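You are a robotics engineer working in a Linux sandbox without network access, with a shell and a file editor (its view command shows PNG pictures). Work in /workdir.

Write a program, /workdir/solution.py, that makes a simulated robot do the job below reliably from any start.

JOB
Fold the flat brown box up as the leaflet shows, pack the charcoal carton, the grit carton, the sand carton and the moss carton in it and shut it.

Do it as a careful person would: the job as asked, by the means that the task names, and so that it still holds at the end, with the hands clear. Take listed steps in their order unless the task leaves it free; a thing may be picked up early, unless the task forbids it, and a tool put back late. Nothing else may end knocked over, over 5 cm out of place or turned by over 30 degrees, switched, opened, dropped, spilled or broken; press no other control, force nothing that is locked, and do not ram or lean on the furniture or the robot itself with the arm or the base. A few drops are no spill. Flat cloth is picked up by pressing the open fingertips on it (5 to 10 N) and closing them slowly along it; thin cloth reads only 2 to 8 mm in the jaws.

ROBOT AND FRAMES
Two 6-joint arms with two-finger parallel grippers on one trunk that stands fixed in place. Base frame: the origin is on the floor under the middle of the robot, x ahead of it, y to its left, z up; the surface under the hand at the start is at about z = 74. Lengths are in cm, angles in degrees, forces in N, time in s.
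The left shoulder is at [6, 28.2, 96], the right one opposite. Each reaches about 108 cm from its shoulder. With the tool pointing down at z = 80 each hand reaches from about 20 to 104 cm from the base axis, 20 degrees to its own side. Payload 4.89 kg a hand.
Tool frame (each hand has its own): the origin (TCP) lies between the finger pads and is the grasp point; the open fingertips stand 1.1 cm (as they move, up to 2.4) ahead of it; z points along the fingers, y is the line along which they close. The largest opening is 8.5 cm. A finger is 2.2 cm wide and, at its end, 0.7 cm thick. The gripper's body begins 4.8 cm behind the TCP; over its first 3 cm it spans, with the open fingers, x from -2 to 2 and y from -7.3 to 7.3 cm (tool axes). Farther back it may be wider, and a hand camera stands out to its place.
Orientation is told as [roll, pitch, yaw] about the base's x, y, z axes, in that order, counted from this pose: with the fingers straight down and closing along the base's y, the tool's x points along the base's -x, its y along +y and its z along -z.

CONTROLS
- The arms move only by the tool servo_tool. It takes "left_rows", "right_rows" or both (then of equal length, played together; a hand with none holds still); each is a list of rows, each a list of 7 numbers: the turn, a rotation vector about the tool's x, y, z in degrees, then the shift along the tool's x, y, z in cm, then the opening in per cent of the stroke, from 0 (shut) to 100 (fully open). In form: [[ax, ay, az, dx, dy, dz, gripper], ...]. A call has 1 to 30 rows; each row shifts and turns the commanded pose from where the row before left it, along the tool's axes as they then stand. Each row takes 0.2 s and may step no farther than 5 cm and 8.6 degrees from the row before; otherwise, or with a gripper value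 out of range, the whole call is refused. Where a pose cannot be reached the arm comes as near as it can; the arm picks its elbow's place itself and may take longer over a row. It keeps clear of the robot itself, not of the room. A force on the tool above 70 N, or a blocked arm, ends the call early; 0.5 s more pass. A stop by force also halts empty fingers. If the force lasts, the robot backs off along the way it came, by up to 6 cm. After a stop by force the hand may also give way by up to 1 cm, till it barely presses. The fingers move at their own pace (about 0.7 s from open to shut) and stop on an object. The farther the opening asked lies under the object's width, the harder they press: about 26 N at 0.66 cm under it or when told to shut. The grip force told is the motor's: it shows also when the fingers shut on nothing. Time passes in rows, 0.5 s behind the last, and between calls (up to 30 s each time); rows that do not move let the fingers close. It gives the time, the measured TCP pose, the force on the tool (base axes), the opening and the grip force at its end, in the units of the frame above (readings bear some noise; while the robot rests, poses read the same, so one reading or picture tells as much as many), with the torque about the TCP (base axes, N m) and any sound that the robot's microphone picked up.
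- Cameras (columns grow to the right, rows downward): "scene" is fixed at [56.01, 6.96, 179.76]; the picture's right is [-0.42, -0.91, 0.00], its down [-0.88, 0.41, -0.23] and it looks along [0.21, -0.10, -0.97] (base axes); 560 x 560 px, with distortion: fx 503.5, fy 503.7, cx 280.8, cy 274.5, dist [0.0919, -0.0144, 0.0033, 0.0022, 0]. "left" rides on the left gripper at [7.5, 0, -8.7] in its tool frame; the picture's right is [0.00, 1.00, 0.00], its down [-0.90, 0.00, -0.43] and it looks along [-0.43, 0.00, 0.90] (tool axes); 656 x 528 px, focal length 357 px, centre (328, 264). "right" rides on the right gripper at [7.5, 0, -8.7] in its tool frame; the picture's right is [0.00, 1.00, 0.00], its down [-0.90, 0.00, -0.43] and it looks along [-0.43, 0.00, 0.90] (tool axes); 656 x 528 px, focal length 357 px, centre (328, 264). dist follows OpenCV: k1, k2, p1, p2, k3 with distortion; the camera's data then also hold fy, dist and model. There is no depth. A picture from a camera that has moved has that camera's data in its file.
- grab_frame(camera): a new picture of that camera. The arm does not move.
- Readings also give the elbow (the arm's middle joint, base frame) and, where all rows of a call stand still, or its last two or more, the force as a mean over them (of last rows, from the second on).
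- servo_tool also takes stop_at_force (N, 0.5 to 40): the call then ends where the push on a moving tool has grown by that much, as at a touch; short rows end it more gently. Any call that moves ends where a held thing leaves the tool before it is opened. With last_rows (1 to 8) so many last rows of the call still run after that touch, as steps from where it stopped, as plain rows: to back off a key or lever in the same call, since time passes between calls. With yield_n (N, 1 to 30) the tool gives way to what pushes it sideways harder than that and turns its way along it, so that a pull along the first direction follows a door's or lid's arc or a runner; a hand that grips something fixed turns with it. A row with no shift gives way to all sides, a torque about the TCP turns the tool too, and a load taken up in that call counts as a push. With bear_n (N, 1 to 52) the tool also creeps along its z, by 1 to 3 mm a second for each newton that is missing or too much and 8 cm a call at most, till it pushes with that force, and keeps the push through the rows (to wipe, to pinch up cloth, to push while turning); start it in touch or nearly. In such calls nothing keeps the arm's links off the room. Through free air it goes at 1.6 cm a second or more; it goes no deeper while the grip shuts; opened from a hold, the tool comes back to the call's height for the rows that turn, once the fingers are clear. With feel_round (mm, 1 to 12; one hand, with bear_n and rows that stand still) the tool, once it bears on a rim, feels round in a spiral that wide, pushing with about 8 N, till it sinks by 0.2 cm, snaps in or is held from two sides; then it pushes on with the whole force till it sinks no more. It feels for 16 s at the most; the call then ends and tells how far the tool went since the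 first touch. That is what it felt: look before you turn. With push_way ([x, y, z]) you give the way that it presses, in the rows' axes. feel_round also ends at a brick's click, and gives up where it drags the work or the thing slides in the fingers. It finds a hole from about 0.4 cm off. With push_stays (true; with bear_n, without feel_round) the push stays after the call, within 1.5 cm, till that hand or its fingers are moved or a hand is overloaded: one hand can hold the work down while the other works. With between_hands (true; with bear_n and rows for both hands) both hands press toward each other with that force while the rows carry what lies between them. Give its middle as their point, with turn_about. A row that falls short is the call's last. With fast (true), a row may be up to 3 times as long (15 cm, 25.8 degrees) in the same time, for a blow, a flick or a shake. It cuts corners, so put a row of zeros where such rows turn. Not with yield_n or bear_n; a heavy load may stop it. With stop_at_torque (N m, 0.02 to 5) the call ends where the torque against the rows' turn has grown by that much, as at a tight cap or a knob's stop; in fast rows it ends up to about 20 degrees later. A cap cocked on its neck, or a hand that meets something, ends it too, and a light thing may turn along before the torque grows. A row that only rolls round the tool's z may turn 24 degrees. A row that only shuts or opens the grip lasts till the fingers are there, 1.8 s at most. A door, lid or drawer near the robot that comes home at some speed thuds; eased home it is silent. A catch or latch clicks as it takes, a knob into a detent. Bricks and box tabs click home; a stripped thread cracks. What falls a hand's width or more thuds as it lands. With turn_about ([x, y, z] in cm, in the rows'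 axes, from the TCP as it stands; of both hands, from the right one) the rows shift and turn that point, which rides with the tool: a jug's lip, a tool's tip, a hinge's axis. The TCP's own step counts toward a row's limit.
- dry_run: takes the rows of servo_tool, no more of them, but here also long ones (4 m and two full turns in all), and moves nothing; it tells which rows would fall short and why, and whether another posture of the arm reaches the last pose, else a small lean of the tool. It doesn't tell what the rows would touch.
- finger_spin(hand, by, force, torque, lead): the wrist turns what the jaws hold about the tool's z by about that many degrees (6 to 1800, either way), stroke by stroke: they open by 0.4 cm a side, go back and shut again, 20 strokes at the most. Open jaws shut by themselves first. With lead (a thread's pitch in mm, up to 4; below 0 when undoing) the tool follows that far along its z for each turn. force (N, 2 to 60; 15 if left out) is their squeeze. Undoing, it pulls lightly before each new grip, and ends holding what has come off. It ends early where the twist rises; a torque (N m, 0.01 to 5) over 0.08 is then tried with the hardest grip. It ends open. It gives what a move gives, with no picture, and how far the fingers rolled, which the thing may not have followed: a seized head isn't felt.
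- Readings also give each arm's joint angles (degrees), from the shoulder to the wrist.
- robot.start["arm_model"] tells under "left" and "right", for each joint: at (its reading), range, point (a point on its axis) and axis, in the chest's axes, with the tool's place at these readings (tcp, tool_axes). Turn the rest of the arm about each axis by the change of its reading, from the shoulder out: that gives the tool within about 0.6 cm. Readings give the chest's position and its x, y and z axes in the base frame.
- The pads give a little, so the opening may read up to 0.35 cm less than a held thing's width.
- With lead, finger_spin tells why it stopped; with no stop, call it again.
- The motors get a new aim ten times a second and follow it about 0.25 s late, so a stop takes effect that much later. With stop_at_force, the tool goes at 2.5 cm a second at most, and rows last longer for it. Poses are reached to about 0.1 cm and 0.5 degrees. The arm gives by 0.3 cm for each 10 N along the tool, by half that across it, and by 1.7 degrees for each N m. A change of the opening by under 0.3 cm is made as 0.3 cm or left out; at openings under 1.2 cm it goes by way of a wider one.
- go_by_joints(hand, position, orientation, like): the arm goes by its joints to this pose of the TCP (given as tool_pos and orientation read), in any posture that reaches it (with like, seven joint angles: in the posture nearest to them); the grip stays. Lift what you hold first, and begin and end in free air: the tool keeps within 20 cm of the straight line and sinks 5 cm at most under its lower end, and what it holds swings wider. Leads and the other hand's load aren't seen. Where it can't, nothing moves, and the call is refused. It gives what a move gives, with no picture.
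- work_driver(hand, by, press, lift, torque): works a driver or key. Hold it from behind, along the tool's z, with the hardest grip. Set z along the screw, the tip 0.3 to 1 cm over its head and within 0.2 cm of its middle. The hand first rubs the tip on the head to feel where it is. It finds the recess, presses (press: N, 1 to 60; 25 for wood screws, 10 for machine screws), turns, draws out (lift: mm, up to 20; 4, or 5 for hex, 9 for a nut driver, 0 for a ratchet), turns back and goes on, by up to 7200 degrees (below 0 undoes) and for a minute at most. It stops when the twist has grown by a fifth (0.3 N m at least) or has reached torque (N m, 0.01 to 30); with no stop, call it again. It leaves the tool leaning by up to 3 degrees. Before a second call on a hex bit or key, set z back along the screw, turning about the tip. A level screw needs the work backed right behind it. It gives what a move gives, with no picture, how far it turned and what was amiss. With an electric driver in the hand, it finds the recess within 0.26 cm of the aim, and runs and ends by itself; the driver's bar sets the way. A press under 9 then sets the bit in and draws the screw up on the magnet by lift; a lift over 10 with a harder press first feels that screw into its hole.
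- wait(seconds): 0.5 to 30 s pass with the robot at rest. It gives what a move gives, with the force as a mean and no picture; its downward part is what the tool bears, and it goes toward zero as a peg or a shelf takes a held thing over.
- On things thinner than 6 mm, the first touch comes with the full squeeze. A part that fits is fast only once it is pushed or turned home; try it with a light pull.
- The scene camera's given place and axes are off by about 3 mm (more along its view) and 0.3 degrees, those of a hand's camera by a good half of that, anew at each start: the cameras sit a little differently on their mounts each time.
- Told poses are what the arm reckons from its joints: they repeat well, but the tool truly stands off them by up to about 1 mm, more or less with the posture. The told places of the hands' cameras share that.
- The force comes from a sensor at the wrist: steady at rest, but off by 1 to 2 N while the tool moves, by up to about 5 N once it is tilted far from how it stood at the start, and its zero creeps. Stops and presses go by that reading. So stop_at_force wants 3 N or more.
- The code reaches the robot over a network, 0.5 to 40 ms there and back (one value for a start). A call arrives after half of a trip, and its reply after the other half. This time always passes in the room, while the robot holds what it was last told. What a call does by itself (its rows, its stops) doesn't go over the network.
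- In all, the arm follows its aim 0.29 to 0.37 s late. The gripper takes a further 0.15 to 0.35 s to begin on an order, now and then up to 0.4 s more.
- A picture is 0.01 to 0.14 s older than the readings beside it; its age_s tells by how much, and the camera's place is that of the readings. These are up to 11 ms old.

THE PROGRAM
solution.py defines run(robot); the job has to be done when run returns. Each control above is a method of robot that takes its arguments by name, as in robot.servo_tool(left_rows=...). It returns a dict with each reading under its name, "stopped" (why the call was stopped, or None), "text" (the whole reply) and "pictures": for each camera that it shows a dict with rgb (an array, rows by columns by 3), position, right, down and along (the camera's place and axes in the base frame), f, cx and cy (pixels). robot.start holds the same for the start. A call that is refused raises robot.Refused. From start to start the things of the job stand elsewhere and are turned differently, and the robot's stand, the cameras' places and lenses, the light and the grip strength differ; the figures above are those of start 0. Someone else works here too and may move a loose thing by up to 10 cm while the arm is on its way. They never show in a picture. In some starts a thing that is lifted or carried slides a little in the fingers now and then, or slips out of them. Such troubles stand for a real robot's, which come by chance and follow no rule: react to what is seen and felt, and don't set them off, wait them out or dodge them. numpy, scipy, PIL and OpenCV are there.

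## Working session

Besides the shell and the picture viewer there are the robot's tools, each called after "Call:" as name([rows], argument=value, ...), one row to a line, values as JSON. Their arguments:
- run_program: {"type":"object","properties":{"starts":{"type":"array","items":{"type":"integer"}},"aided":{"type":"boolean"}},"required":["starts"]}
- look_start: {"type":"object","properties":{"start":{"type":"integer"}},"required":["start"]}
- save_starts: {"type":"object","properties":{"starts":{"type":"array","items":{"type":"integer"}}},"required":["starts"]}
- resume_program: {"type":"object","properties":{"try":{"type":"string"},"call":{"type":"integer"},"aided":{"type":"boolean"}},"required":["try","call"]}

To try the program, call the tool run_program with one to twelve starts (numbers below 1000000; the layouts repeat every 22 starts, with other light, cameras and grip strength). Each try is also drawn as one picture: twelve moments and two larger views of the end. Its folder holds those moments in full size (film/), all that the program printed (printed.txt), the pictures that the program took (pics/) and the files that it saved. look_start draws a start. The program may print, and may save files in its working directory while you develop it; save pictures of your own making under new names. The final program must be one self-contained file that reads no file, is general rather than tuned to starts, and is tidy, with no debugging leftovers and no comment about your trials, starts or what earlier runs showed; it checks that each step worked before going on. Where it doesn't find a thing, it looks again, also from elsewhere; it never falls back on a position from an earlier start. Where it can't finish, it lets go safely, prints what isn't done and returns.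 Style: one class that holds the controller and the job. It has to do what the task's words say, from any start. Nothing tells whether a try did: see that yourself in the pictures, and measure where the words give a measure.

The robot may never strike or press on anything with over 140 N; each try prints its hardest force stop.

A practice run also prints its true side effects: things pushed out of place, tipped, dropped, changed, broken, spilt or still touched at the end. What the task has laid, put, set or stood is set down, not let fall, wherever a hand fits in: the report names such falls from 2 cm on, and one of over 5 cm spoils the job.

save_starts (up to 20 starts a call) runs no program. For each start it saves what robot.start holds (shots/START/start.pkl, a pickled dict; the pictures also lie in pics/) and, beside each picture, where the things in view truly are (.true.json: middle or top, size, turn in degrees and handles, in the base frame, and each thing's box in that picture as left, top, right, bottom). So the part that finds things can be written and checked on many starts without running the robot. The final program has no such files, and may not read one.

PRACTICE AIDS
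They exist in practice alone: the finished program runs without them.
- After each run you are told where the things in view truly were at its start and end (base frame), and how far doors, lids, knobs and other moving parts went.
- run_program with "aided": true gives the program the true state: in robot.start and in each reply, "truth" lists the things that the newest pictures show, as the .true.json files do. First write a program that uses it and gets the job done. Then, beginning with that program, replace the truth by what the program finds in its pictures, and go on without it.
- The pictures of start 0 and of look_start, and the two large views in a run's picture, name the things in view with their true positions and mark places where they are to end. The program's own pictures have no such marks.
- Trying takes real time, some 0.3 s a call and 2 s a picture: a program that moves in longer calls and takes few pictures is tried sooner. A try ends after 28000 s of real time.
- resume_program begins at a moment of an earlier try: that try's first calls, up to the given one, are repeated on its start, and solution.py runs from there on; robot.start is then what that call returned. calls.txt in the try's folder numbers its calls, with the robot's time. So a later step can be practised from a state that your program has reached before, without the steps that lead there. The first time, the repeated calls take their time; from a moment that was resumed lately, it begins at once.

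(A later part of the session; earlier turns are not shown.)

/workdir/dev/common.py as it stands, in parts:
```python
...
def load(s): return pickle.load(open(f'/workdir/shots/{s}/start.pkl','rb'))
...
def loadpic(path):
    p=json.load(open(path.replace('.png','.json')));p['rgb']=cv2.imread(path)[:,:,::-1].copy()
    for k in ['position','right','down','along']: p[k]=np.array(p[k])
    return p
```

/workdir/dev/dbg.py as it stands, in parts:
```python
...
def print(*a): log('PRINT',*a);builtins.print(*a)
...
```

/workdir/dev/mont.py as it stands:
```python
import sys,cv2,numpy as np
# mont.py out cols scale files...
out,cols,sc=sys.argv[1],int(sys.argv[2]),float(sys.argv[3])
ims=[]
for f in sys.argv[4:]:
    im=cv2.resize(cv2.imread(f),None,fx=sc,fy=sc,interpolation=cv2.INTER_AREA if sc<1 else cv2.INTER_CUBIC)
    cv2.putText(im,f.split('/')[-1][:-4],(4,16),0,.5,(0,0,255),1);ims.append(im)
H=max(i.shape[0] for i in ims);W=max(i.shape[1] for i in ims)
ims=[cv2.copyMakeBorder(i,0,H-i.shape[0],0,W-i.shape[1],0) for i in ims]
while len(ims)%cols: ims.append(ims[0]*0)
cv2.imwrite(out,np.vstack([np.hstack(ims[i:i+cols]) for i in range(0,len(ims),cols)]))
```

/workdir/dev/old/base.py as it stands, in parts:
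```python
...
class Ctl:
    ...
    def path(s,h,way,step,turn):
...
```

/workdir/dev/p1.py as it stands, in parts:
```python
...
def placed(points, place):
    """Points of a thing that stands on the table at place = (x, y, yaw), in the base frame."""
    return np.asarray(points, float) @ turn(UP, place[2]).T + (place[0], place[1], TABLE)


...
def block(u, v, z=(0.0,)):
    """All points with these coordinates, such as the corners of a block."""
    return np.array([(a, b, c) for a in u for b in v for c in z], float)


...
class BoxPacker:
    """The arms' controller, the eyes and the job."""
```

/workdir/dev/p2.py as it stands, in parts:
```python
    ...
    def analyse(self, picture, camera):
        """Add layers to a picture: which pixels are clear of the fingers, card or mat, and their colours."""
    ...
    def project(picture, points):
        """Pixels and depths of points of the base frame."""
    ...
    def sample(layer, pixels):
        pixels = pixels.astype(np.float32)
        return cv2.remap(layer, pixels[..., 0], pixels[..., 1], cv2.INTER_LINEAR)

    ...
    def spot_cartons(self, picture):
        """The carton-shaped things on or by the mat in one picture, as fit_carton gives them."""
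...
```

View /workdir/runs/083_start1111/film.png

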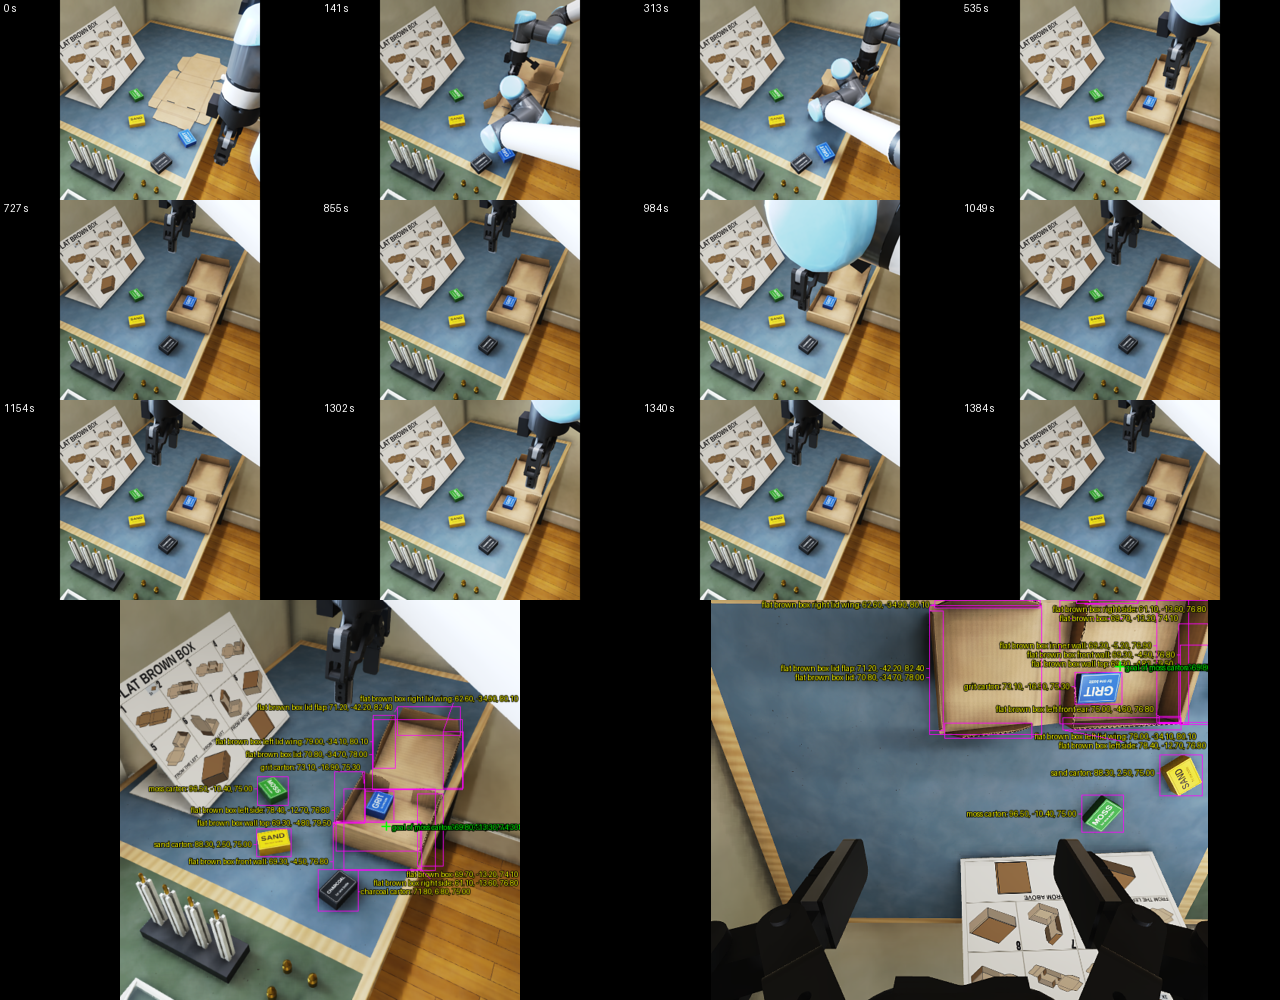

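```bash
cd /workdir/dev; cat common.py data.py cset.py ct.py ctr.py; ls ../runs/083_start1111/pics/*.png | xargs -n1 basename | tr '\n' ' '; nproc
```

```text
import json,pickle,numpy as np,cv2
def load(s): return pickle.load(open(f'/workdir/shots/{s}/start.pkl','rb'))
def truth(s):
    T={}
    for c in ['scene','left','right']:
        for t in json.load(open(f'/workdir/shots/{s}/pics/000_{c}.true.json'))['things']:
            T[t['name']]=t
    return T
def project(p,P):
    P=np.asarray(P,float)-np.asarray(p['position'])
    x=P@np.asarray(p['right']);y=P@np.asarray(p['down']);z=P@np.asarray(p['along'])
    x=x/z;y=y/z
    if p.get('dist') is not None:
        k1,k2,p1,p2,k3=p['dist'];r=x*x+y*y;k=1+k1*r+k2*r*r+k3*r**3
        x,y=x*k+2*p1*x*y+p2*(r+2*x*x),y*k+p1*(r+2*y*y)+2*p2*x*y
    return np.stack([p['cx']+p['f']*x,p['cy']+p.get('fy',p['f'])*y],-1)
def Rz(a):
    a=np.radians(a);return np.array([[np.cos(a),-np.sin(a),0],[np.sin(a),np.cos(a),0],[0,0,1]])
def rect(p,c,yaw,ur,vr,z,res=0.04):
    # picture: columns = -v , rows = -u (as seen by the robot from above)
    v=np.arange(vr[1],vr[0],-res);u=np.arange(ur[1],ur[0],-res)
    V,U=np.meshgrid(v,u)
    P=np.stack([U,V,0*U],-1)@Rz(yaw).T+[c[0],c[1],z]
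    q=project(p,P).astype(np.float32)
    return cv2.remap(p['rgb'],q[...,0],q[...,1],cv2.INTER_CUBIC)
def loadpic(path):
    p=json.load(open(path.replace('.png','.json')));p['rgb']=cv2.imread(path)[:,:,::-1].copy()
    for k in ['position','right','down','along']: p[k]=np.array(p[k])
    return p
import glob,os,sys,time
from common import *
exec(''.join(open(f'/workdir/dev/{f}').read() for f in ['p1.py','p3.py','p2.py','p4.py']+sorted(os.path.basename(g) for g in glob.glob('/workdir/dev/p[5-9].py'))))
np.set_printoptions(precision=2,suppress=True,linewidth=200)
def groups(run):
    L=pickle.load(open(run+'/pics.pkl','rb'));fs=sorted(f for f in glob.glob(run+'/pics/*.png'));fs=fs[len(fs)-len(L):];G=[]
    for e,f in zip(L,fs):
        assert e['cam'] in f,(e['cam'],f)
        e['file']=f
        if G and G[-1][-1]['n']==e['n']-1 and e['cam'] not in [g['cam'] for g in G[-1]]: G[-1].append(e)
        else: G.append([e])
    return G
def setup(g):
    B=BoxPacker.__new__(BoxPacker);e=g[-1]
    B.width=lambda h:e['width'][h];B.box=e['box'].copy();B.creases=e['creases'];B.packed=e['packed'];B.mat_near,B.mat_left=e['mat'];B.cartons={}
    P=[B.analyse(loadpic(x['file']),x['cam']) for x in g];B.pressing=e.get('pressing');B.clicks=e.get('clicks')
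    if 'mount' in e: P=[B.remount(p,e['mount'][p['camera']]) for p in P]
    if B.mat_near is None: B.measure_mat(P[:2])
    T=e['T'];b=T.get('flat brown box')
    return B,P,(np.array([*b['centre'][:2],wrap(b['yaw']-180)]) if b else None),{k[:-7]:np.array([*t['centre'][:2],t['yaw']]) for k,t in T.items() if 'carton' in k}
# builds an index of pictures with true carton places
from data import *
import json
items=[]
for run in sorted(glob.glob('../runs/0[3-9]*')+glob.glob('../runs/1*')):
    if not os.path.exists(run+'/pics.pkl') or int(run[8:11])<33: continue
    try: G=groups(run)
    except Exception as e: continue
    seen=set()
    for g in G:
        w=g[-1]['where'].split('>')[-1];T=g[-1]['T']
        if not T or not('survey' in w or 'pick' in w): continue
        C={k[:-7]:np.array([*t['centre'][:2],t['yaw']]) for k,t in T.items() if 'carton' in k}
        if len(C)<4: continue
        key=(str([np.round(c[:2]/2).tolist() for c in C.values()]),len(g[-1]['creases']),str(np.round(np.array(json.load(open(g[0]['file'][:-3]+'json'))['position'])/3)))
        if key in seen: continue
        seen.add(key);items.append(g)
for d in sorted(glob.glob('../shots/*')):
    n=int(d.split('/')[-1]);T=truth(n)
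    F=[t['centre'][1] for c in CAMERAS for t in json.load(open(f'../shots/{n%22}/pics/000_{c}.true.json'))['things'] if t['name']=='finial']
    b=T['flat brown box']
    items.append([dict(n=0,cam=c,where='start',T=T,box=np.array([*b['centre'][:2],wrap(b['yaw']-180)]),creases={},width=dict(left=8.5,right=8.5),mat=(66.5 if n%22 in(4,7,16) else 61.8,min(F)-8.3),packed={},file=f'{d}/pics/000_{c}.png') for c in CAMERAS])
pickle.dump(items,open('cset.pkl','wb'));print(len(items))
import os;os.environ['OMP_NUM_THREADS']='1';os.environ['OPENBLAS_NUM_THREADS']='1'
from data import *
import multiprocessing as mp
cv2.setNumThreads(1)
def one(g):
    B,P,t,C=setup(g);R=[]
    for p,e in zip(P,g[:2]):
        S=B.spot_cartons(p);used=set()
        for n,c in C.items():
            px=B.project(p,placed(CARTON_SOLID,c))[0][None]
            vis=B.sample(p['clear'],px).min()>.9
            m=[i for i,s in enumerate(S) if apart(s[0],c)<2];used|=set(m)
            if m or vis: R.append(dict(f=e['file'],cam=p['camera'],n=n,vis=vis,c=c,s=S[m[0]] if m else None,inbox=B.in_box(c),w=e['where'],px=px.mean(1)[0]))
        R+=[dict(f=e['file'],cam=p['camera'],n='false',s=s,w=e['where'],px=B.project(p,vec(*s[0][:2],76))[0]) for i,s in enumerate(S) if i not in used]
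    return R
if __name__=='__main__':
    items=pickle.load(open('cset.pkl','rb'))[::int(sys.argv[1])];t=time.time()
    R=sum(mp.Pool().map(one,items),[]);pickle.dump(R,open('ct.pkl','wb'));print(time.time()-t,len(items))
import pickle,numpy as np,collections
R=pickle.load(open('ct.pkl','rb'))
T=[r for r in R if r['n']!='false']
print('true',len(T),'missed',sum(r['s'] is None for r in T),'clarity pct',np.percentile([r['s'][2] for r in T if r['s']],[0,1,5,25,50]).round(2))
F=[r for r in R if r['n']=='false'];print('false',len(F))
for r in sorted(F,key=lambda r:-r['s'][2])[:25]: print(r['f'][-36:],r['s'][0].round(1),r['s'][1].round(2),round(r['s'][2],2),r['w'][-22:])
000_left.png 000_right.png 000_scene.png 002_left.png 003_right.png 004_scene.png 007_left.png 008_right.png 009_scene.png 012_left.png 013_right.png 014_scene.png 017_left.png 018_right.png 020_left.png 021_right.png 024_left.png 035_left.png 036_right.png 037_scene.png 042_left.png 043_right.png 044_scene.png 050_right.png 051_scene.png 078_right.png 088_right.png 095_left.png 096_scene.png 106_left.png 142_right.png 143_scene.png 148_left.png 149_scene.png 161_right.png 162_scene.png 168_right.png 169_scene.png 197_right.png 201_left.png 202_right.png 203_scene.png 205_left.png 215_left.png 216_right.png 217_scene.png 219_left.png 231_left.png 232_right.png 233_scene.png 235_left.png 247_left.png 248_right.png 249_scene.png 251_left.png 263_left.png 264_right.png 265_scene.png 267_left.png 268_right.png 269_scene.png 271_left.png 283_left.png 284_right.png 285_scene.png 287_left.png 299_left.png 300_right.png 301_scene.png 303_left.png 304_right.png 305_scene.png 307_left.png 319_left.png 320_right.png 321_scene.png 323_left.png 334_left.png 335_right.png 336_scene.png 338_left.png 339_right.png 340_scene.png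 346_left.png 347_right.png 348_scene.png 350_left.png 351_right.png 352_scene.png 354_left.png 365_left.png 366_right.png 367_scene.png 369_left.png 380_left.png 381_right.png 382_scene.png 384_left.png 395_left.png 396_right.png 397_scene.png 399_left.png 407_left.png 408_right.png 409_scene.png 411_left.png 412_right.png 413_scene.png 415_left.png 426_left.png 427_right.png 428_scene.png 430_left.png 441_left.png 442_right.png 443_scene.png 445_left.png 446_right.png 447_scene.png 449_left.png 460_left.png 461_right.png 462_scene.png 464_left.png 475_left.png 476_right.png 477_scene.png 479_left.png 480_right.png 481_scene.png 487_left.png 488_right.png 489_scene.png 491_left.png 492_right.png 493_scene.png 495_left.png 506_left.png 507_right.png 508_scene.png 510_left.png 521_left.png 522_right.png 523_scene.png 525_left.png 536_left.png 537_right.png 538_scene.png 540_left.png 551_left.png 552_right.png 553_scene.png 555_left.png 556_right.png 557_scene.png 559_left.png 570_left.png 571_right.png 572_scene.png 574_left.png 585_left.png 586_right.png 587_scene.png 589_left.png 590_right.png 591_scene.png 593_left.png 604_left.png 605_right.png 606_scene.png 608_left.png 619_left.png 620_right.png 621_scene.png 623_left.png 624_right.png 625_scene.png 631_left.png 632_right.png 633_scene.png 635_left.png 636_right.png 637_scene.png 639_left.png 650_left.png 651_right.png 652_scene.png 654_left.png 665_left.png 666_right.png 667_scene.png 669_left.png 680_left.png 681_right.png 682_scene.png 684_left.png 695_left.png 696_right.png 697_scene.png 699_left.png 700_right.png 701_scene.png 703_left.png 714_left.png 715_right.png 716_scene.png 718_left.png 729_left.png 730_right.png 731_scene.png 733_left.png 734_right.png 735_scene.png 737_left.png 748_left.png 749_right.png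 750_scene.png 752_left.png 763_left.png 764_right.png 765_scene.png 767_left.png 768_right.png 769_scene.png 2
```

```bash
cd /workdir/dev; cat > t.py <<'E'
from data import *
run='../runs/083_start1111/pics/'
B=BoxPacker.__new__(BoxPacker);B.width=lambda h:8.5;B.box=np.array([69.7,-13.2,3.]);B.mat_near,B.mat_left=61.8,15
for f in ['002_left','003_right','035_left','036_right','201_left','202_right','215_left','216_right','231_left','232_right','247_left','248_right','263_left','264_right','283_left','284_right','299_left','300_right','319_left','320_right']:
    p=B.analyse(loadpic(run+f+'.png'),f.split('_')[1])
    print(f,[(s[0].round(1),s[1].round(2),round(s[2],2)) for s in B.spot_cartons(p)])
E
python t.py 2>&1 | sed 's/array//g;s/, dtype=float32//g;s/np.float[0-9]*//g'; R=../runs/083_start1111/pics; python mont.py a.png 3 0.65 $R/201_left.png $R/215_left.png $R/231_left.png $R/202_right.png $R/216_right.png $R/232_right.png
```

```text
002_left [(([ 67. ,   1.1, -37.5]), ([-0.28, -0.02]), (0.9)), (([88. ,  2.7, 39. ]), ([-2.56,  1.05]), (0.9)), (([70.9, 14.7, 69. ]), ([ 0.03, -0.04]), (0.78))]
003_right [(([87.8,  2.4, 40.5]), ([-1.36,  0.53]), (0.87)), (([ 66.7,   0.9, -37.5]), ([1.23, 0.03]), (0.5))]
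035_left [(([ 65.3,   7. , -36. ]), ([1.62, 0.18]), (0.94)), (([87.9,  2.6, 39. ]), ([-2.28,  0.93]), (0.88)), (([ 96.3, -10.2, -28.5]), ([-0.28,  1.31]), (0.84)), (([70.9, 14.5, 69. ]), ([ 0.02, -0.03]), (0.73))]
036_right [(([ 96.1, -10.5, -30. ]), ([-0.03,  0.76]), (0.88))]
201_left [(([ 65.3,   7. , -37.5]), ([-0.04,  0.06]), (0.88)), (([87.9,  2.6, 39. ]), ([-2.58,  1.06]), (0.9)), (([70.8, 14.5, 69. ]), ([ 0.1 , -0.02]), (0.78))]
202_right [(([87.8,  2.4, 40.5]), ([-1.3,  0.5]), (0.88)), (([ 95.9, -10.3, -30. ]), ([-0.02,  0.79]), (0.71))]
215_left [(([ 73. , -16.5, -85.5]), ([1.36, 0.12]), (0.86)), (([88. ,  2.7, 39. ]), ([-2.5 ,  1.03]), (0.92)), (([71. , 14.7, 69. ]), ([ 0.08, -0.02]), (0.77))]
216_right [(([87.8,  2.4, 40.5]), ([-1.51,  0.56]), (0.88)), (([ 72.6, -16.6, -87. ]), ([0.98, 0.09]), (0.77)), (([ 95.9, -10.3, -30. ]), ([-0.05,  0.88]), (0.69))]
231_left [(([ 73. , -16.6, -87. ]), ([1.38, 0.11]), (0.86)), (([88. ,  2.7, 39. ]), ([-2.51,  1.03]), (0.91)), (([70.9, 14.5, 69. ]), ([ 0.1 , -0.01]), (0.78))]
232_right [(([87.8,  2.4, 40.5]), ([-1.45,  0.55]), (0.87)), (([ 72.6, -16.7, -85.5]), ([0.97, 0.09]), (0.77)), (([ 95.9, -10.3, -28.5]), ([-0.05,  0.85]), (0.69))]
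247_left [(([ 73. , -16.6, -87. ]), ([1.31, 0.11]), (0.91)), (([88. ,  2.7, 39. ]), ([-2.37,  0.96]), (0.91)), (([71.2, 14.6, 67.5]), ([ 0.09, -0.02]), (0.79))]
248_right [(([87.8,  2.4, 40.5]), ([-1.26,  0.5 ]), (0.88)), (([ 72.6, -16.7, -87. ]), ([0.88, 0.08]), (0.76)), (([ 95.9, -10.3, -30. ]), ([-0.01,  0.78]), (0.68))]
263_left [(([ 72.9, -16.5, -87. ]), ([1.62, 0.14]), (0.91)), (([87.9,  2.7, 40.5]), ([-2.63,  1.08]), (0.65)), (([71.2, 14.9, 67.5]), ([ 0.07, -0.05]), (0.73))]
264_right [(([87.7,  2.3, 40.5]), ([-1.62,  0.66]), (0.86)), (([ 72.7, -16.8, -87. ]), ([1.17, 0.12]), (0.82))]
283_left [(([ 73. , -16.6, -87. ]), ([1.17, 0.05]), (0.84)), (([88.1,  2.6, 39. ]), ([-2.22,  0.9 ]), (0.89)), (([ 96.3, -10.2, -28.5]), ([-0.25,  1.28]), (0.82)), (([71.3, 14.6, 67.5]), ([ 0.04, -0.02]), (0.77))]
284_right [(([87.8,  2.4, 39. ]), ([-1.59,  0.62]), (0.89)), (([ 96.1, -10.4, -30. ]), ([-0.02,  0.76]), (0.91)), (([ 72.7, -16.9, -88.5]), ([1.09, 0.06]), (0.76))]
299_left [(([ 72.9, -16.6, -87. ]), ([1.61, 0.08]), (0.88)), (([87.9,  2.6, 39. ]), ([-2.77,  1.08]), (0.88)), (([71. , 14.7, 67.5]), ([ 0.03, -0.02]), (0.65))]
300_right [(([87.8,  2.4, 40.5]), ([-1.79,  0.66]), (0.87)), (([ 72.7, -16.8, -87. ]), ([1.06, 0.02]), (0.84))]
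319_left [(([ 73. , -16.5, -88.5]), ([1.36, 0.12]), (0.87)), (([88. ,  2.7, 39. ]), ([-2.48,  1.02]), (0.9)), (([71.2, 14.6, 67.5]), ([ 0.1 , -0.01]), (0.78))]
320_right [(([87.8,  2.4, 40.5]), ([-1.45,  0.54]), (0.86)), (([ 72.8, -16.8, -88.5]), ([0.99, 0.08]), (0.76)), (([ 95.9, -10.3, -30. ]), ([-0.04,  0.85]), (0.7))]
```

View /workdir/dev/a.png

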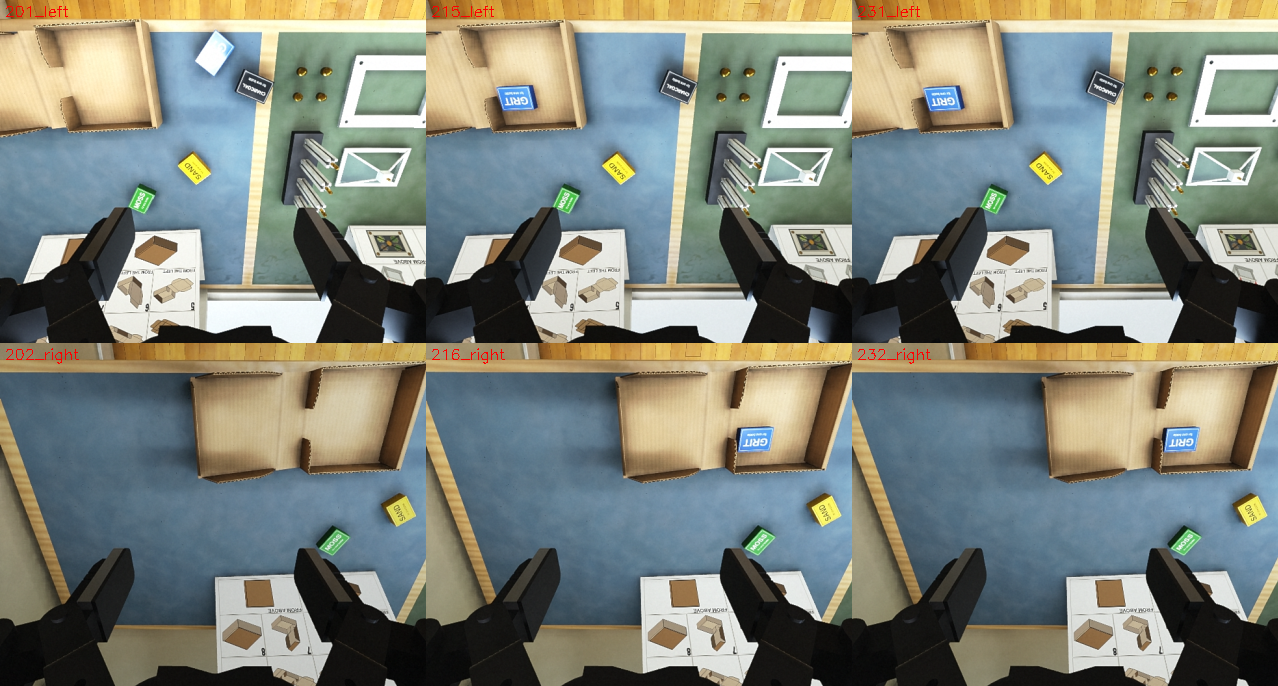

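```bash
cd /workdir/dev; cat > gl.py <<'E'
from data import *
import collections
R=[r for r in pickle.load(open('ct.pkl','rb')) if r['n']!='false' and r['s'] is not None]
print(len(R))
by=collections.defaultdict(list)
for r in R: by[r['f']].append(r)
B=BoxPacker.__new__(BoxPacker);B.width=lambda h:8.5
for f,pl in [('002_left',(67,1.1,-37.5)),('201_left',(65.3,7,-37.5))]:
    by['../runs/083_start1111/pics/'+f+'.png'].append(dict(n='grit',cam='left',s=(np.array(pl),0,.9),w='x',f='../runs/083_start1111/pics/'+f+'.png'))
out=[]
for f,rs in by.items():
    if not os.path.exists(f): continue
    p=B.analyse(loadpic(f),rs[0]['cam'])
    m=np.median(p['smooth'].max(-1)[p['mat']>0]) if p['mat'].any() else 150
    for r in rs:
        body = placed(block(np.linspace(-2.7, 2.7, 12), np.linspace(-1.8, 1.8, 9), (0.3, 1.2, 2.1)), r['s'][0])
        px=B.project(p,body)[0][None]
        out.append(dict(f=f,n=r['n'],w=r['w'],m=m,rgb=B.sample(p['smooth'],px)[0],col=B.sample(p['colour'],px)[0],px=px[0].mean(0),cl=r['s'][2]))
pickle.dump(out,open('gl.pkl','wb'));print(len(out))
E
time python gl.py
```

```text
2124
2126
real	0m43.798s
user	0m41.332s
sys	0m1.014s
```

```bash
cd /workdir; cat dev/p3.py dev/p7.py
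```

```text
    def __init__(self, robot):
        self.robot = robot
        self.reading = robot.start
        self.aim = {hand: self.pose(hand) for hand in HANDS}
        self.opening = {hand: float(np.clip(self.width(hand), 0, STROKE)) for hand in HANDS}
        self.pressing = None
        self.mount_error = {camera: np.zeros(6) for camera in CAMERAS}
        self.box = np.array([80.0, -10.0, 0.0])  # Till the box is found, this only aims the cameras.
        self.creases = {}
        self.clicks = 0
        self.cartons = {}
        self.mat_near = self.mat_left = self.bench = None

    # ------------------------------------------------------------------ moving

    def pose(self, hand):
        """A tool's measured position, and its axes as columns."""
        axes = Rotation.from_euler("xyz", self.reading[hand + "_orientation"], degrees=True).as_matrix()
        return np.array(self.reading[hand + "_tool_pos"], float), axes @ TOOL_DOWN

    def width(self, hand):
        return self.reading[hand + "_width"]

    def force(self, hand):
        """The force on a tool, in the box's axes."""
        return turn(UP, -self.box[2]) @ self.reading[hand + "_force"]

    @staticmethod
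    def tip_length(opening):
        """How far the fingertips stand ahead of the TCP."""
        return np.interp(opening, [1.7, 3.4, 4.7, 6.0, 7.2, 8.5], [2.38, 2.3, 2.13, 1.88, 1.52, 1.06])

    def tip(self, hand):
        """The middle of a hand's fingertips, in the box frame."""
        position, axes = self.pose(hand)
        return self.to_box(position + axes[:, 2] * self.tip_length(self.width(hand)))

    def to_box(self, point):
        return (point - vec(*self.box[:2], TABLE)) @ turn(UP, self.box[2])

    def at(self, point, axes, opening=0.0, facing=None, thick=0.66):
        """The waypoint that puts the fingertips at a point of the box frame.

        With facing, they just touch the plane through the point that faces that way.
        """
        point = vec(*point)
        if facing is not None:
            point = point + vec(*facing) * (abs(axes.T @ vec(*facing)) @ (1.1, thick, 0))
        return placed(point - axes[:, 2] * self.tip_length(opening), self.box), turn(UP, self.box[2]) @ axes, opening

    def over(self, hand, goal, height=10):
        """Waypoints that go up till the fingertips are at that height, across, and down to the goal.

        A wide turn goes by way of the wrist's middle.
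        """
        poses = self.aim[hand], goal[:2]
        here, there = (self.within_reach(hand, vec(*p[:2], max(p[2], TABLE + 2.4 + height)), axes) for p, axes in poses)
        yaws = [heading(axes) for _, axes in poses]
        axes = tool(np.mean(yaws))
        halfway = [(self.within_reach(hand, (here + there) / 2, axes), axes, goal[2])] * int(np.ptp(yaws) > 150)
        return [(here, None, None), *halfway, (there, *goal[1:]), goal]

    def within_reach(self, hand, position, axes):
        """A position in free air, drawn toward the shoulder as far as the arm needs it to be."""
        inward = vec(*SHOULDER[hand][:2], position[2]) - position
        return position + inward / np.linalg.norm(inward) * 1.2 * max(0, 1.5 - self.spare_reach(hand, position, axes))

    def rows(self, hand, waypoints, step):
        """Rows through (position, axes, opening) waypoints; None keeps a part as it was."""
        (position, axes), opening, rows = self.aim[hand], self.opening[hand], []
        for goal in waypoints:
            now = position, axes, opening
            target, target_axes, opening = (old if new is None else new for old, new in zip(now, goal))
            spin = Rotation.from_matrix(axes.T @ target_axes).as_rotvec(degrees=True)
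            count = max(1, int(np.ceil(max(np.linalg.norm(target - position) / step, np.linalg.norm(spin) / 8.4))))
            shift = (target - position) / count
            for _ in range(count):
                row = [*map(float, spin / count), *map(float, axes.T @ shift), float(100 * opening / STROKE)]
                position, axes = position + shift, axes @ turn(spin, 1 / count)
                rows.append((row, position, axes, opening))
        return rows

    def move(self, step=4.5, left=None, right=None, **options):
        """Take one hand or both through waypoints. Tells whether they went all the way."""
        plan = {hand: self.rows(hand, way, step) for hand, way in zip(HANDS, (left, right)) if way}
        length = max(map(len, plan.values()))
        for rows in plan.values():
            rows += [([0.0] * 6 + rows[-1][0][6:], *rows[-1][1:])] * (length - len(rows))
        for first in range(0, length, 30):
            part = {hand: rows[first:first + 30] for hand, rows in plan.items()}
            self.reading = self.robot.servo_tool(
                **{hand + "_rows": [row[0] for row in rows] for hand, rows in part.items()}, **options)
            self.clicks += sum(line.count("click") for line in self.reading["text"].splitlines() if "heard" in line)
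            arrived = not self.reading["stopped"]
            for hand, rows in part.items():
                _, position, axes, self.opening[hand] = rows[-1]
                give = 0.8 + 0.06 * np.linalg.norm(self.force(hand))
                short = np.linalg.norm(self.pose(hand)[0] - position) > give
                self.aim[hand] = self.pose(hand) if short or self.reading["stopped"] else (position, axes)
                arrived = arrived and not short
            if not arrived:
                return False
        return True

    def go(self, hand, waypoints, step=4.5, **options):
        """Take a hand through waypoints on which nothing should stop it."""
        if not self.move(step, **{hand: waypoints}, **options):
            raise RuntimeError(f"the {hand} hand was held up ({self.reading['stopped'] or 'out of reach'})")

    def go_both(self, left, right, step=4.5):
        if not self.move(step, left, right):
            raise RuntimeError(f"the hands were held up ({self.reading['stopped'] or 'out of reach'})")

    def bear(self, hand, waypoints, force, **options):
        """Take a hand through waypoints while it pushes down with a force."""
        downward = list(map(float, self.aim[hand][1].T @ -UP))
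        self.move(0.6, **{hand: waypoints}, bear_n=force, push_way=downward, **options)
        self.aim[hand] = self.pose(hand)

    def press(self, hold):
        """Pin the card to the table with the shut fingertips, and keep it so."""
        hand, spot, axes = HOLDS[hold][:3]
        self.go(hand, self.over(hand, self.at((*spot, 2), axes, facing=UP), 17))
        self.go(hand, [self.at((*spot, 0.6), axes, facing=UP)])
        self.bear(hand, STAY * 5, 35, push_stays=True)
        self.pressing = hold
        if self.force(hand)[2] < 20:
            raise RuntimeError(f"the {hand} hand got no hold on the card")

    def lift_off(self, hand):
        """End a downward push. The arm has given under it, so it first has to unbend."""
        position, axes = self.aim[hand]
        self.aim[hand] = (position - 1.8 * UP, axes)
        self.move(1.2, **{hand: [(position + 6 * UP, None, None)] + STAY})
        self.aim[hand] = self.pose(hand)

    def release(self):
        """Stop pinning the card."""
        if self.pressing:
            hand, self.pressing = HOLDS[self.pressing][0], None
            self.lift_off(hand)

    @staticmethod
    def forearm_end(hand, position, axes):
        """Where an arm's forearm ends for a pose of its tool."""
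        wrist = position - 24.25 * axes[:, 2]
        x, y = wrist[:2] - SHOULDER[hand][:2]
        offset = 13.7 * np.sign(SHOULDER[hand][1])
        pan = np.degrees(np.arctan2(y, x) + np.arcsin(offset / np.hypot(x, y)))
        aside = vec(-sin(pan), cos(pan))
        link = np.cross(axes[:, 2], aside)
        return wrist - 10 * link / np.linalg.norm(link) + offset * aside

    def spare_reach(self, hand, position, axes):
        """How much farther an arm could stretch than it has to for a pose of its tool."""
        return 81.7 - np.linalg.norm(self.forearm_end(hand, position, axes) - SHOULDER[hand])

    def shut(self):
        """Swing the lid over with the right hand; the left backs the box and then tucks the flap in."""
        def on_end(angle, lean):
            axes = tool(90, lean, BACK)
            end = vec(0, -13.5, 2.3) + 16 * vec(0, -cos(angle), sin(angle))
            return self.at(end + axes @ (1.1, 0, 2), axes)

        def on_lid(angle):
            wall = np.interp(angle, (22, 106, 135, 160), (24, 30, 62, 88))
            crease = vec(0, -8.65 - 5.3 * cos(wall), CARD / 2 + 5.3 * sin(wall))
            normal = vec(0, -sin(angle), -cos(angle))
            point = crease + 12 * vec(0, -cos(angle), sin(angle)) + CARD / 2 * normal
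            return self.at(point, tool(90, 30, BACK), facing=normal)

        def fence(v, z):
            return self.at((0, v, z), tool(-90, 45), 6.0, facing=FRONT)

        self.go_both(self.over("left", fence(10.5, 4.5)) + [fence(8.9, 4.5)],
                     self.over("right", self.at((0, -33, 2.5), tool(90)), 18))
        self.go("right", [on_end(*step) for step in ((7, 0), (14, 0), (22, 0), (32, 0), (42, 5), (52, 15), (62, 25))]
                + [on_lid(a) for a in (70, 85, 100)], step=2)
        self.creases.update({"back wall": 45, "lid": 40})
        self.go("right", [on_lid(a) for a in (112, 124, 136, 148, 161.5)], step=1)
        self.go("left", [fence(10.5, 4.5), fence(10.5, 7.5), fence(7.1, 6.9)], step=1)
        self.go("right", [on_lid(168.5)], step=0.5)
        self.go("left", [fence(12, 7.5)])
        self.go("right", [on_lid(a) for a in (175, 182.5)] + STAY * 25, step=0.5)
        self.go("right", [on_lid(165)], step=0.7)
        self.go_both([self.at((0, 24, 16), tool(-90, 30), 6.0)], [self.at((0, -22, 18), tool(90))])
        pictures = []
        for v in (9, -1):
            self.go("left", self.over("left", self.at((-2, v, 20), tool(0), STROKE), 20) + STAY * 5)
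            pictures += self.look("left")
        if self.lid_tilt(pictures) > 5:
            raise RuntimeError("the lid did not stay down")

    # ------------------------------------------------------------------ the job

    def withdraw(self):
        """Set down or let go of whatever the hands hold or press, and lift them clear."""
        self.release()
        for hand in HANDS:
            if self.width(hand) > max(self.opening[hand] + 0.5, CARTON[1] - 0.6):
                self.set_down(hand, TABLE + 2.5)
            self.move(**{hand: [(None, None, min(STROKE, self.width(hand) + 1.2))] + STAY})
            self.move(**{hand: self.over(hand, (*self.aim[hand], None), 24)[:1]})

    def attempt(self, step):
        """Do a step. After a setback, let go, see where things are now and try again."""
        for again in range(4):
            try:
                if again and self.bench is not None:
                    self.find_things()
                    if not self.creases:
                        self.pull_blank()
                    if "front wall" not in self.creases:
                        self.clear_bench()
                step()
                return True
            except (RuntimeError, ValueError, self.robot.Refused) as setback:
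                print(f"Setback: {setback}.")
                self.withdraw()
        return False

    def work(self):
        """Do the steps in the leaflet's order, each only after the one before has worked."""
        steps = [
            ("finding the box and the cartons", self.get_bearings),
            ("sliding the blank into reach", self.pull_blank),
            ("raising the sides", self.raise_sides),
            ("folding the ears in", self.fold_ears),
            ("raising the front wall and rolling it over till its tabs click", self.fold_front_wall),
            ("making room for the lid", self.make_room_for_lid),
            ("raising the back wall", self.raise_back_wall),
            ("folding the wings and the flap in", self.fold_wings_and_flap),
            ("packing the cartons", self.pack),
            ("shutting the lid", self.shut),
        ]
        for number, (_, step) in enumerate(steps):
            if not self.attempt(step):
                print(f"Not done: {', '.join(name for name, _ in steps[number:])}.")
                return
        print("The box is folded, packed and shut.")


def run(robot):
    BoxPacker(robot).work()
```

```bash
cd /workdir/dev; cat > gl2.py <<'E'
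import pickle,numpy as np,cv2
O=pickle.load(open('gl.pkl','rb'))
W=600
img=np.full((W,3*W,3),255,np.uint8)
C=dict(charcoal=(0,0,0),grit=(255,0,0),sand=(0,180,255),moss=(0,160,0))
for o in O:
    white=o['rgb'].min(-1);k=white<=np.percentile(white,30)
    c=np.median(o['col'][k],0);w=np.median(white[k]);o['c']=c;o['wh']=w
    cv2.circle(img,(int((c[0]+3.5)/6*W),int(W-(c[1]+.5)/2.5*W)),2,C[o['n']],-1)
    cv2.circle(img,(W+int((c[0]+3.5)/6*W),int(W-w/270*W)),2,C[o['n']],-1)
    cv2.circle(img,(2*W+int((c[1]+.5)/2.5*W),int(W-w/270*W)),2,C[o['n']],-1)
for w in range(0,260,50): cv2.line(img,(W,int(W-w/270*W)),(3*W,int(W-w/270*W)),(200,200,200),1);cv2.putText(img,str(w),(W,int(W-w/270*W)),0,.5,(0,0,255))
cv2.imwrite('a.png',img)
for o in sorted(O,key=lambda o:-o['wh'])[:25]: print(o['f'][-36:],o['n'],o['c'].round(2),round(o['wh']),round(o['m']))
for n in C: print(n,np.percentile([o['wh'] for o in O if o['n']==n],[0,50,95,99,100]))
E
python gl2.py
```

```text
runs/083_start1111/pics/002_left.png grit [-0.28 -0.02] 257 190
./runs/035_start19/pics/229_left.png moss [-0.08  0.02] 237 148
./runs/070_start55/pics/002_left.png grit [-0.05 -0.  ] 227 149
../runs/065_start5/pics/018_left.png grit [ 0.02 -0.01] 225 133
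runs/083_start1111/pics/201_left.png grit [-0.05  0.06] 223 179
./runs/070_start46/pics/002_left.png grit [ 0.1  -0.01] 221 127
./runs/033_start19/pics/002_left.png charcoal [-0.1  -0.02] 218 146
./runs/034_start19/pics/002_left.png charcoal [-0.1  -0.02] 218 146
./runs/035_start19/pics/002_left.png charcoal [-0.1  -0.02] 218 146
./runs/037_start19/pics/002_left.png charcoal [-0.1  -0.02] 218 146
./runs/038_start19/pics/002_left.png charcoal [-0.1  -0.02] 218 146
./runs/044_start19/pics/002_left.png charcoal [-0.1  -0.02] 218 146
./runs/054_start19/pics/002_left.png charcoal [-0.1  -0.02] 218 146
./runs/070_start55/pics/265_left.png moss [-0.18  0.26] 205 171
./runs/035_start20/pics/197_left.png charcoal [-0.1 -0. ] 199 129
../runs/066_start5/pics/002_left.png grit [ 0.17 -0.01] 198 144
../runs/065_start5/pics/002_left.png grit [ 0.17 -0.01] 198 145
./runs/070_start61/pics/177_left.png charcoal [ 0.06 -0.02] 198 124
./runs/037_start19/pics/025_left.png moss [-0.15  0.26] 197 164
./runs/054_start19/pics/025_left.png moss [-0.15  0.26] 197 164
./runs/070_start63/pics/002_left.png charcoal [-0.08 -0.01] 196 129
./runs/038_start19/pics/025_left.png moss [-0.15  0.27] 196 164
./runs/035_start19/pics/025_left.png moss [-0.15  0.27] 195 164
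./runs/044_start19/pics/025_left.png moss [-0.15  0.27] 195 164
./runs/034_start19/pics/025_left.png moss [-0.15  0.27] 193 164
charcoal [ 11.38613987  48.64754677  79.05214882 218.23701477 218.23701477]
grit [ 13.39988327  68.40863037 124.45201492 198.32718353 257.15759277]
sand [ 12.40917397  32.71825409  73.24647903  97.2442186  192.63667297]
moss [ 12.40976524  74.40354919 150.52464676 195.33313904 237.47471619]
```

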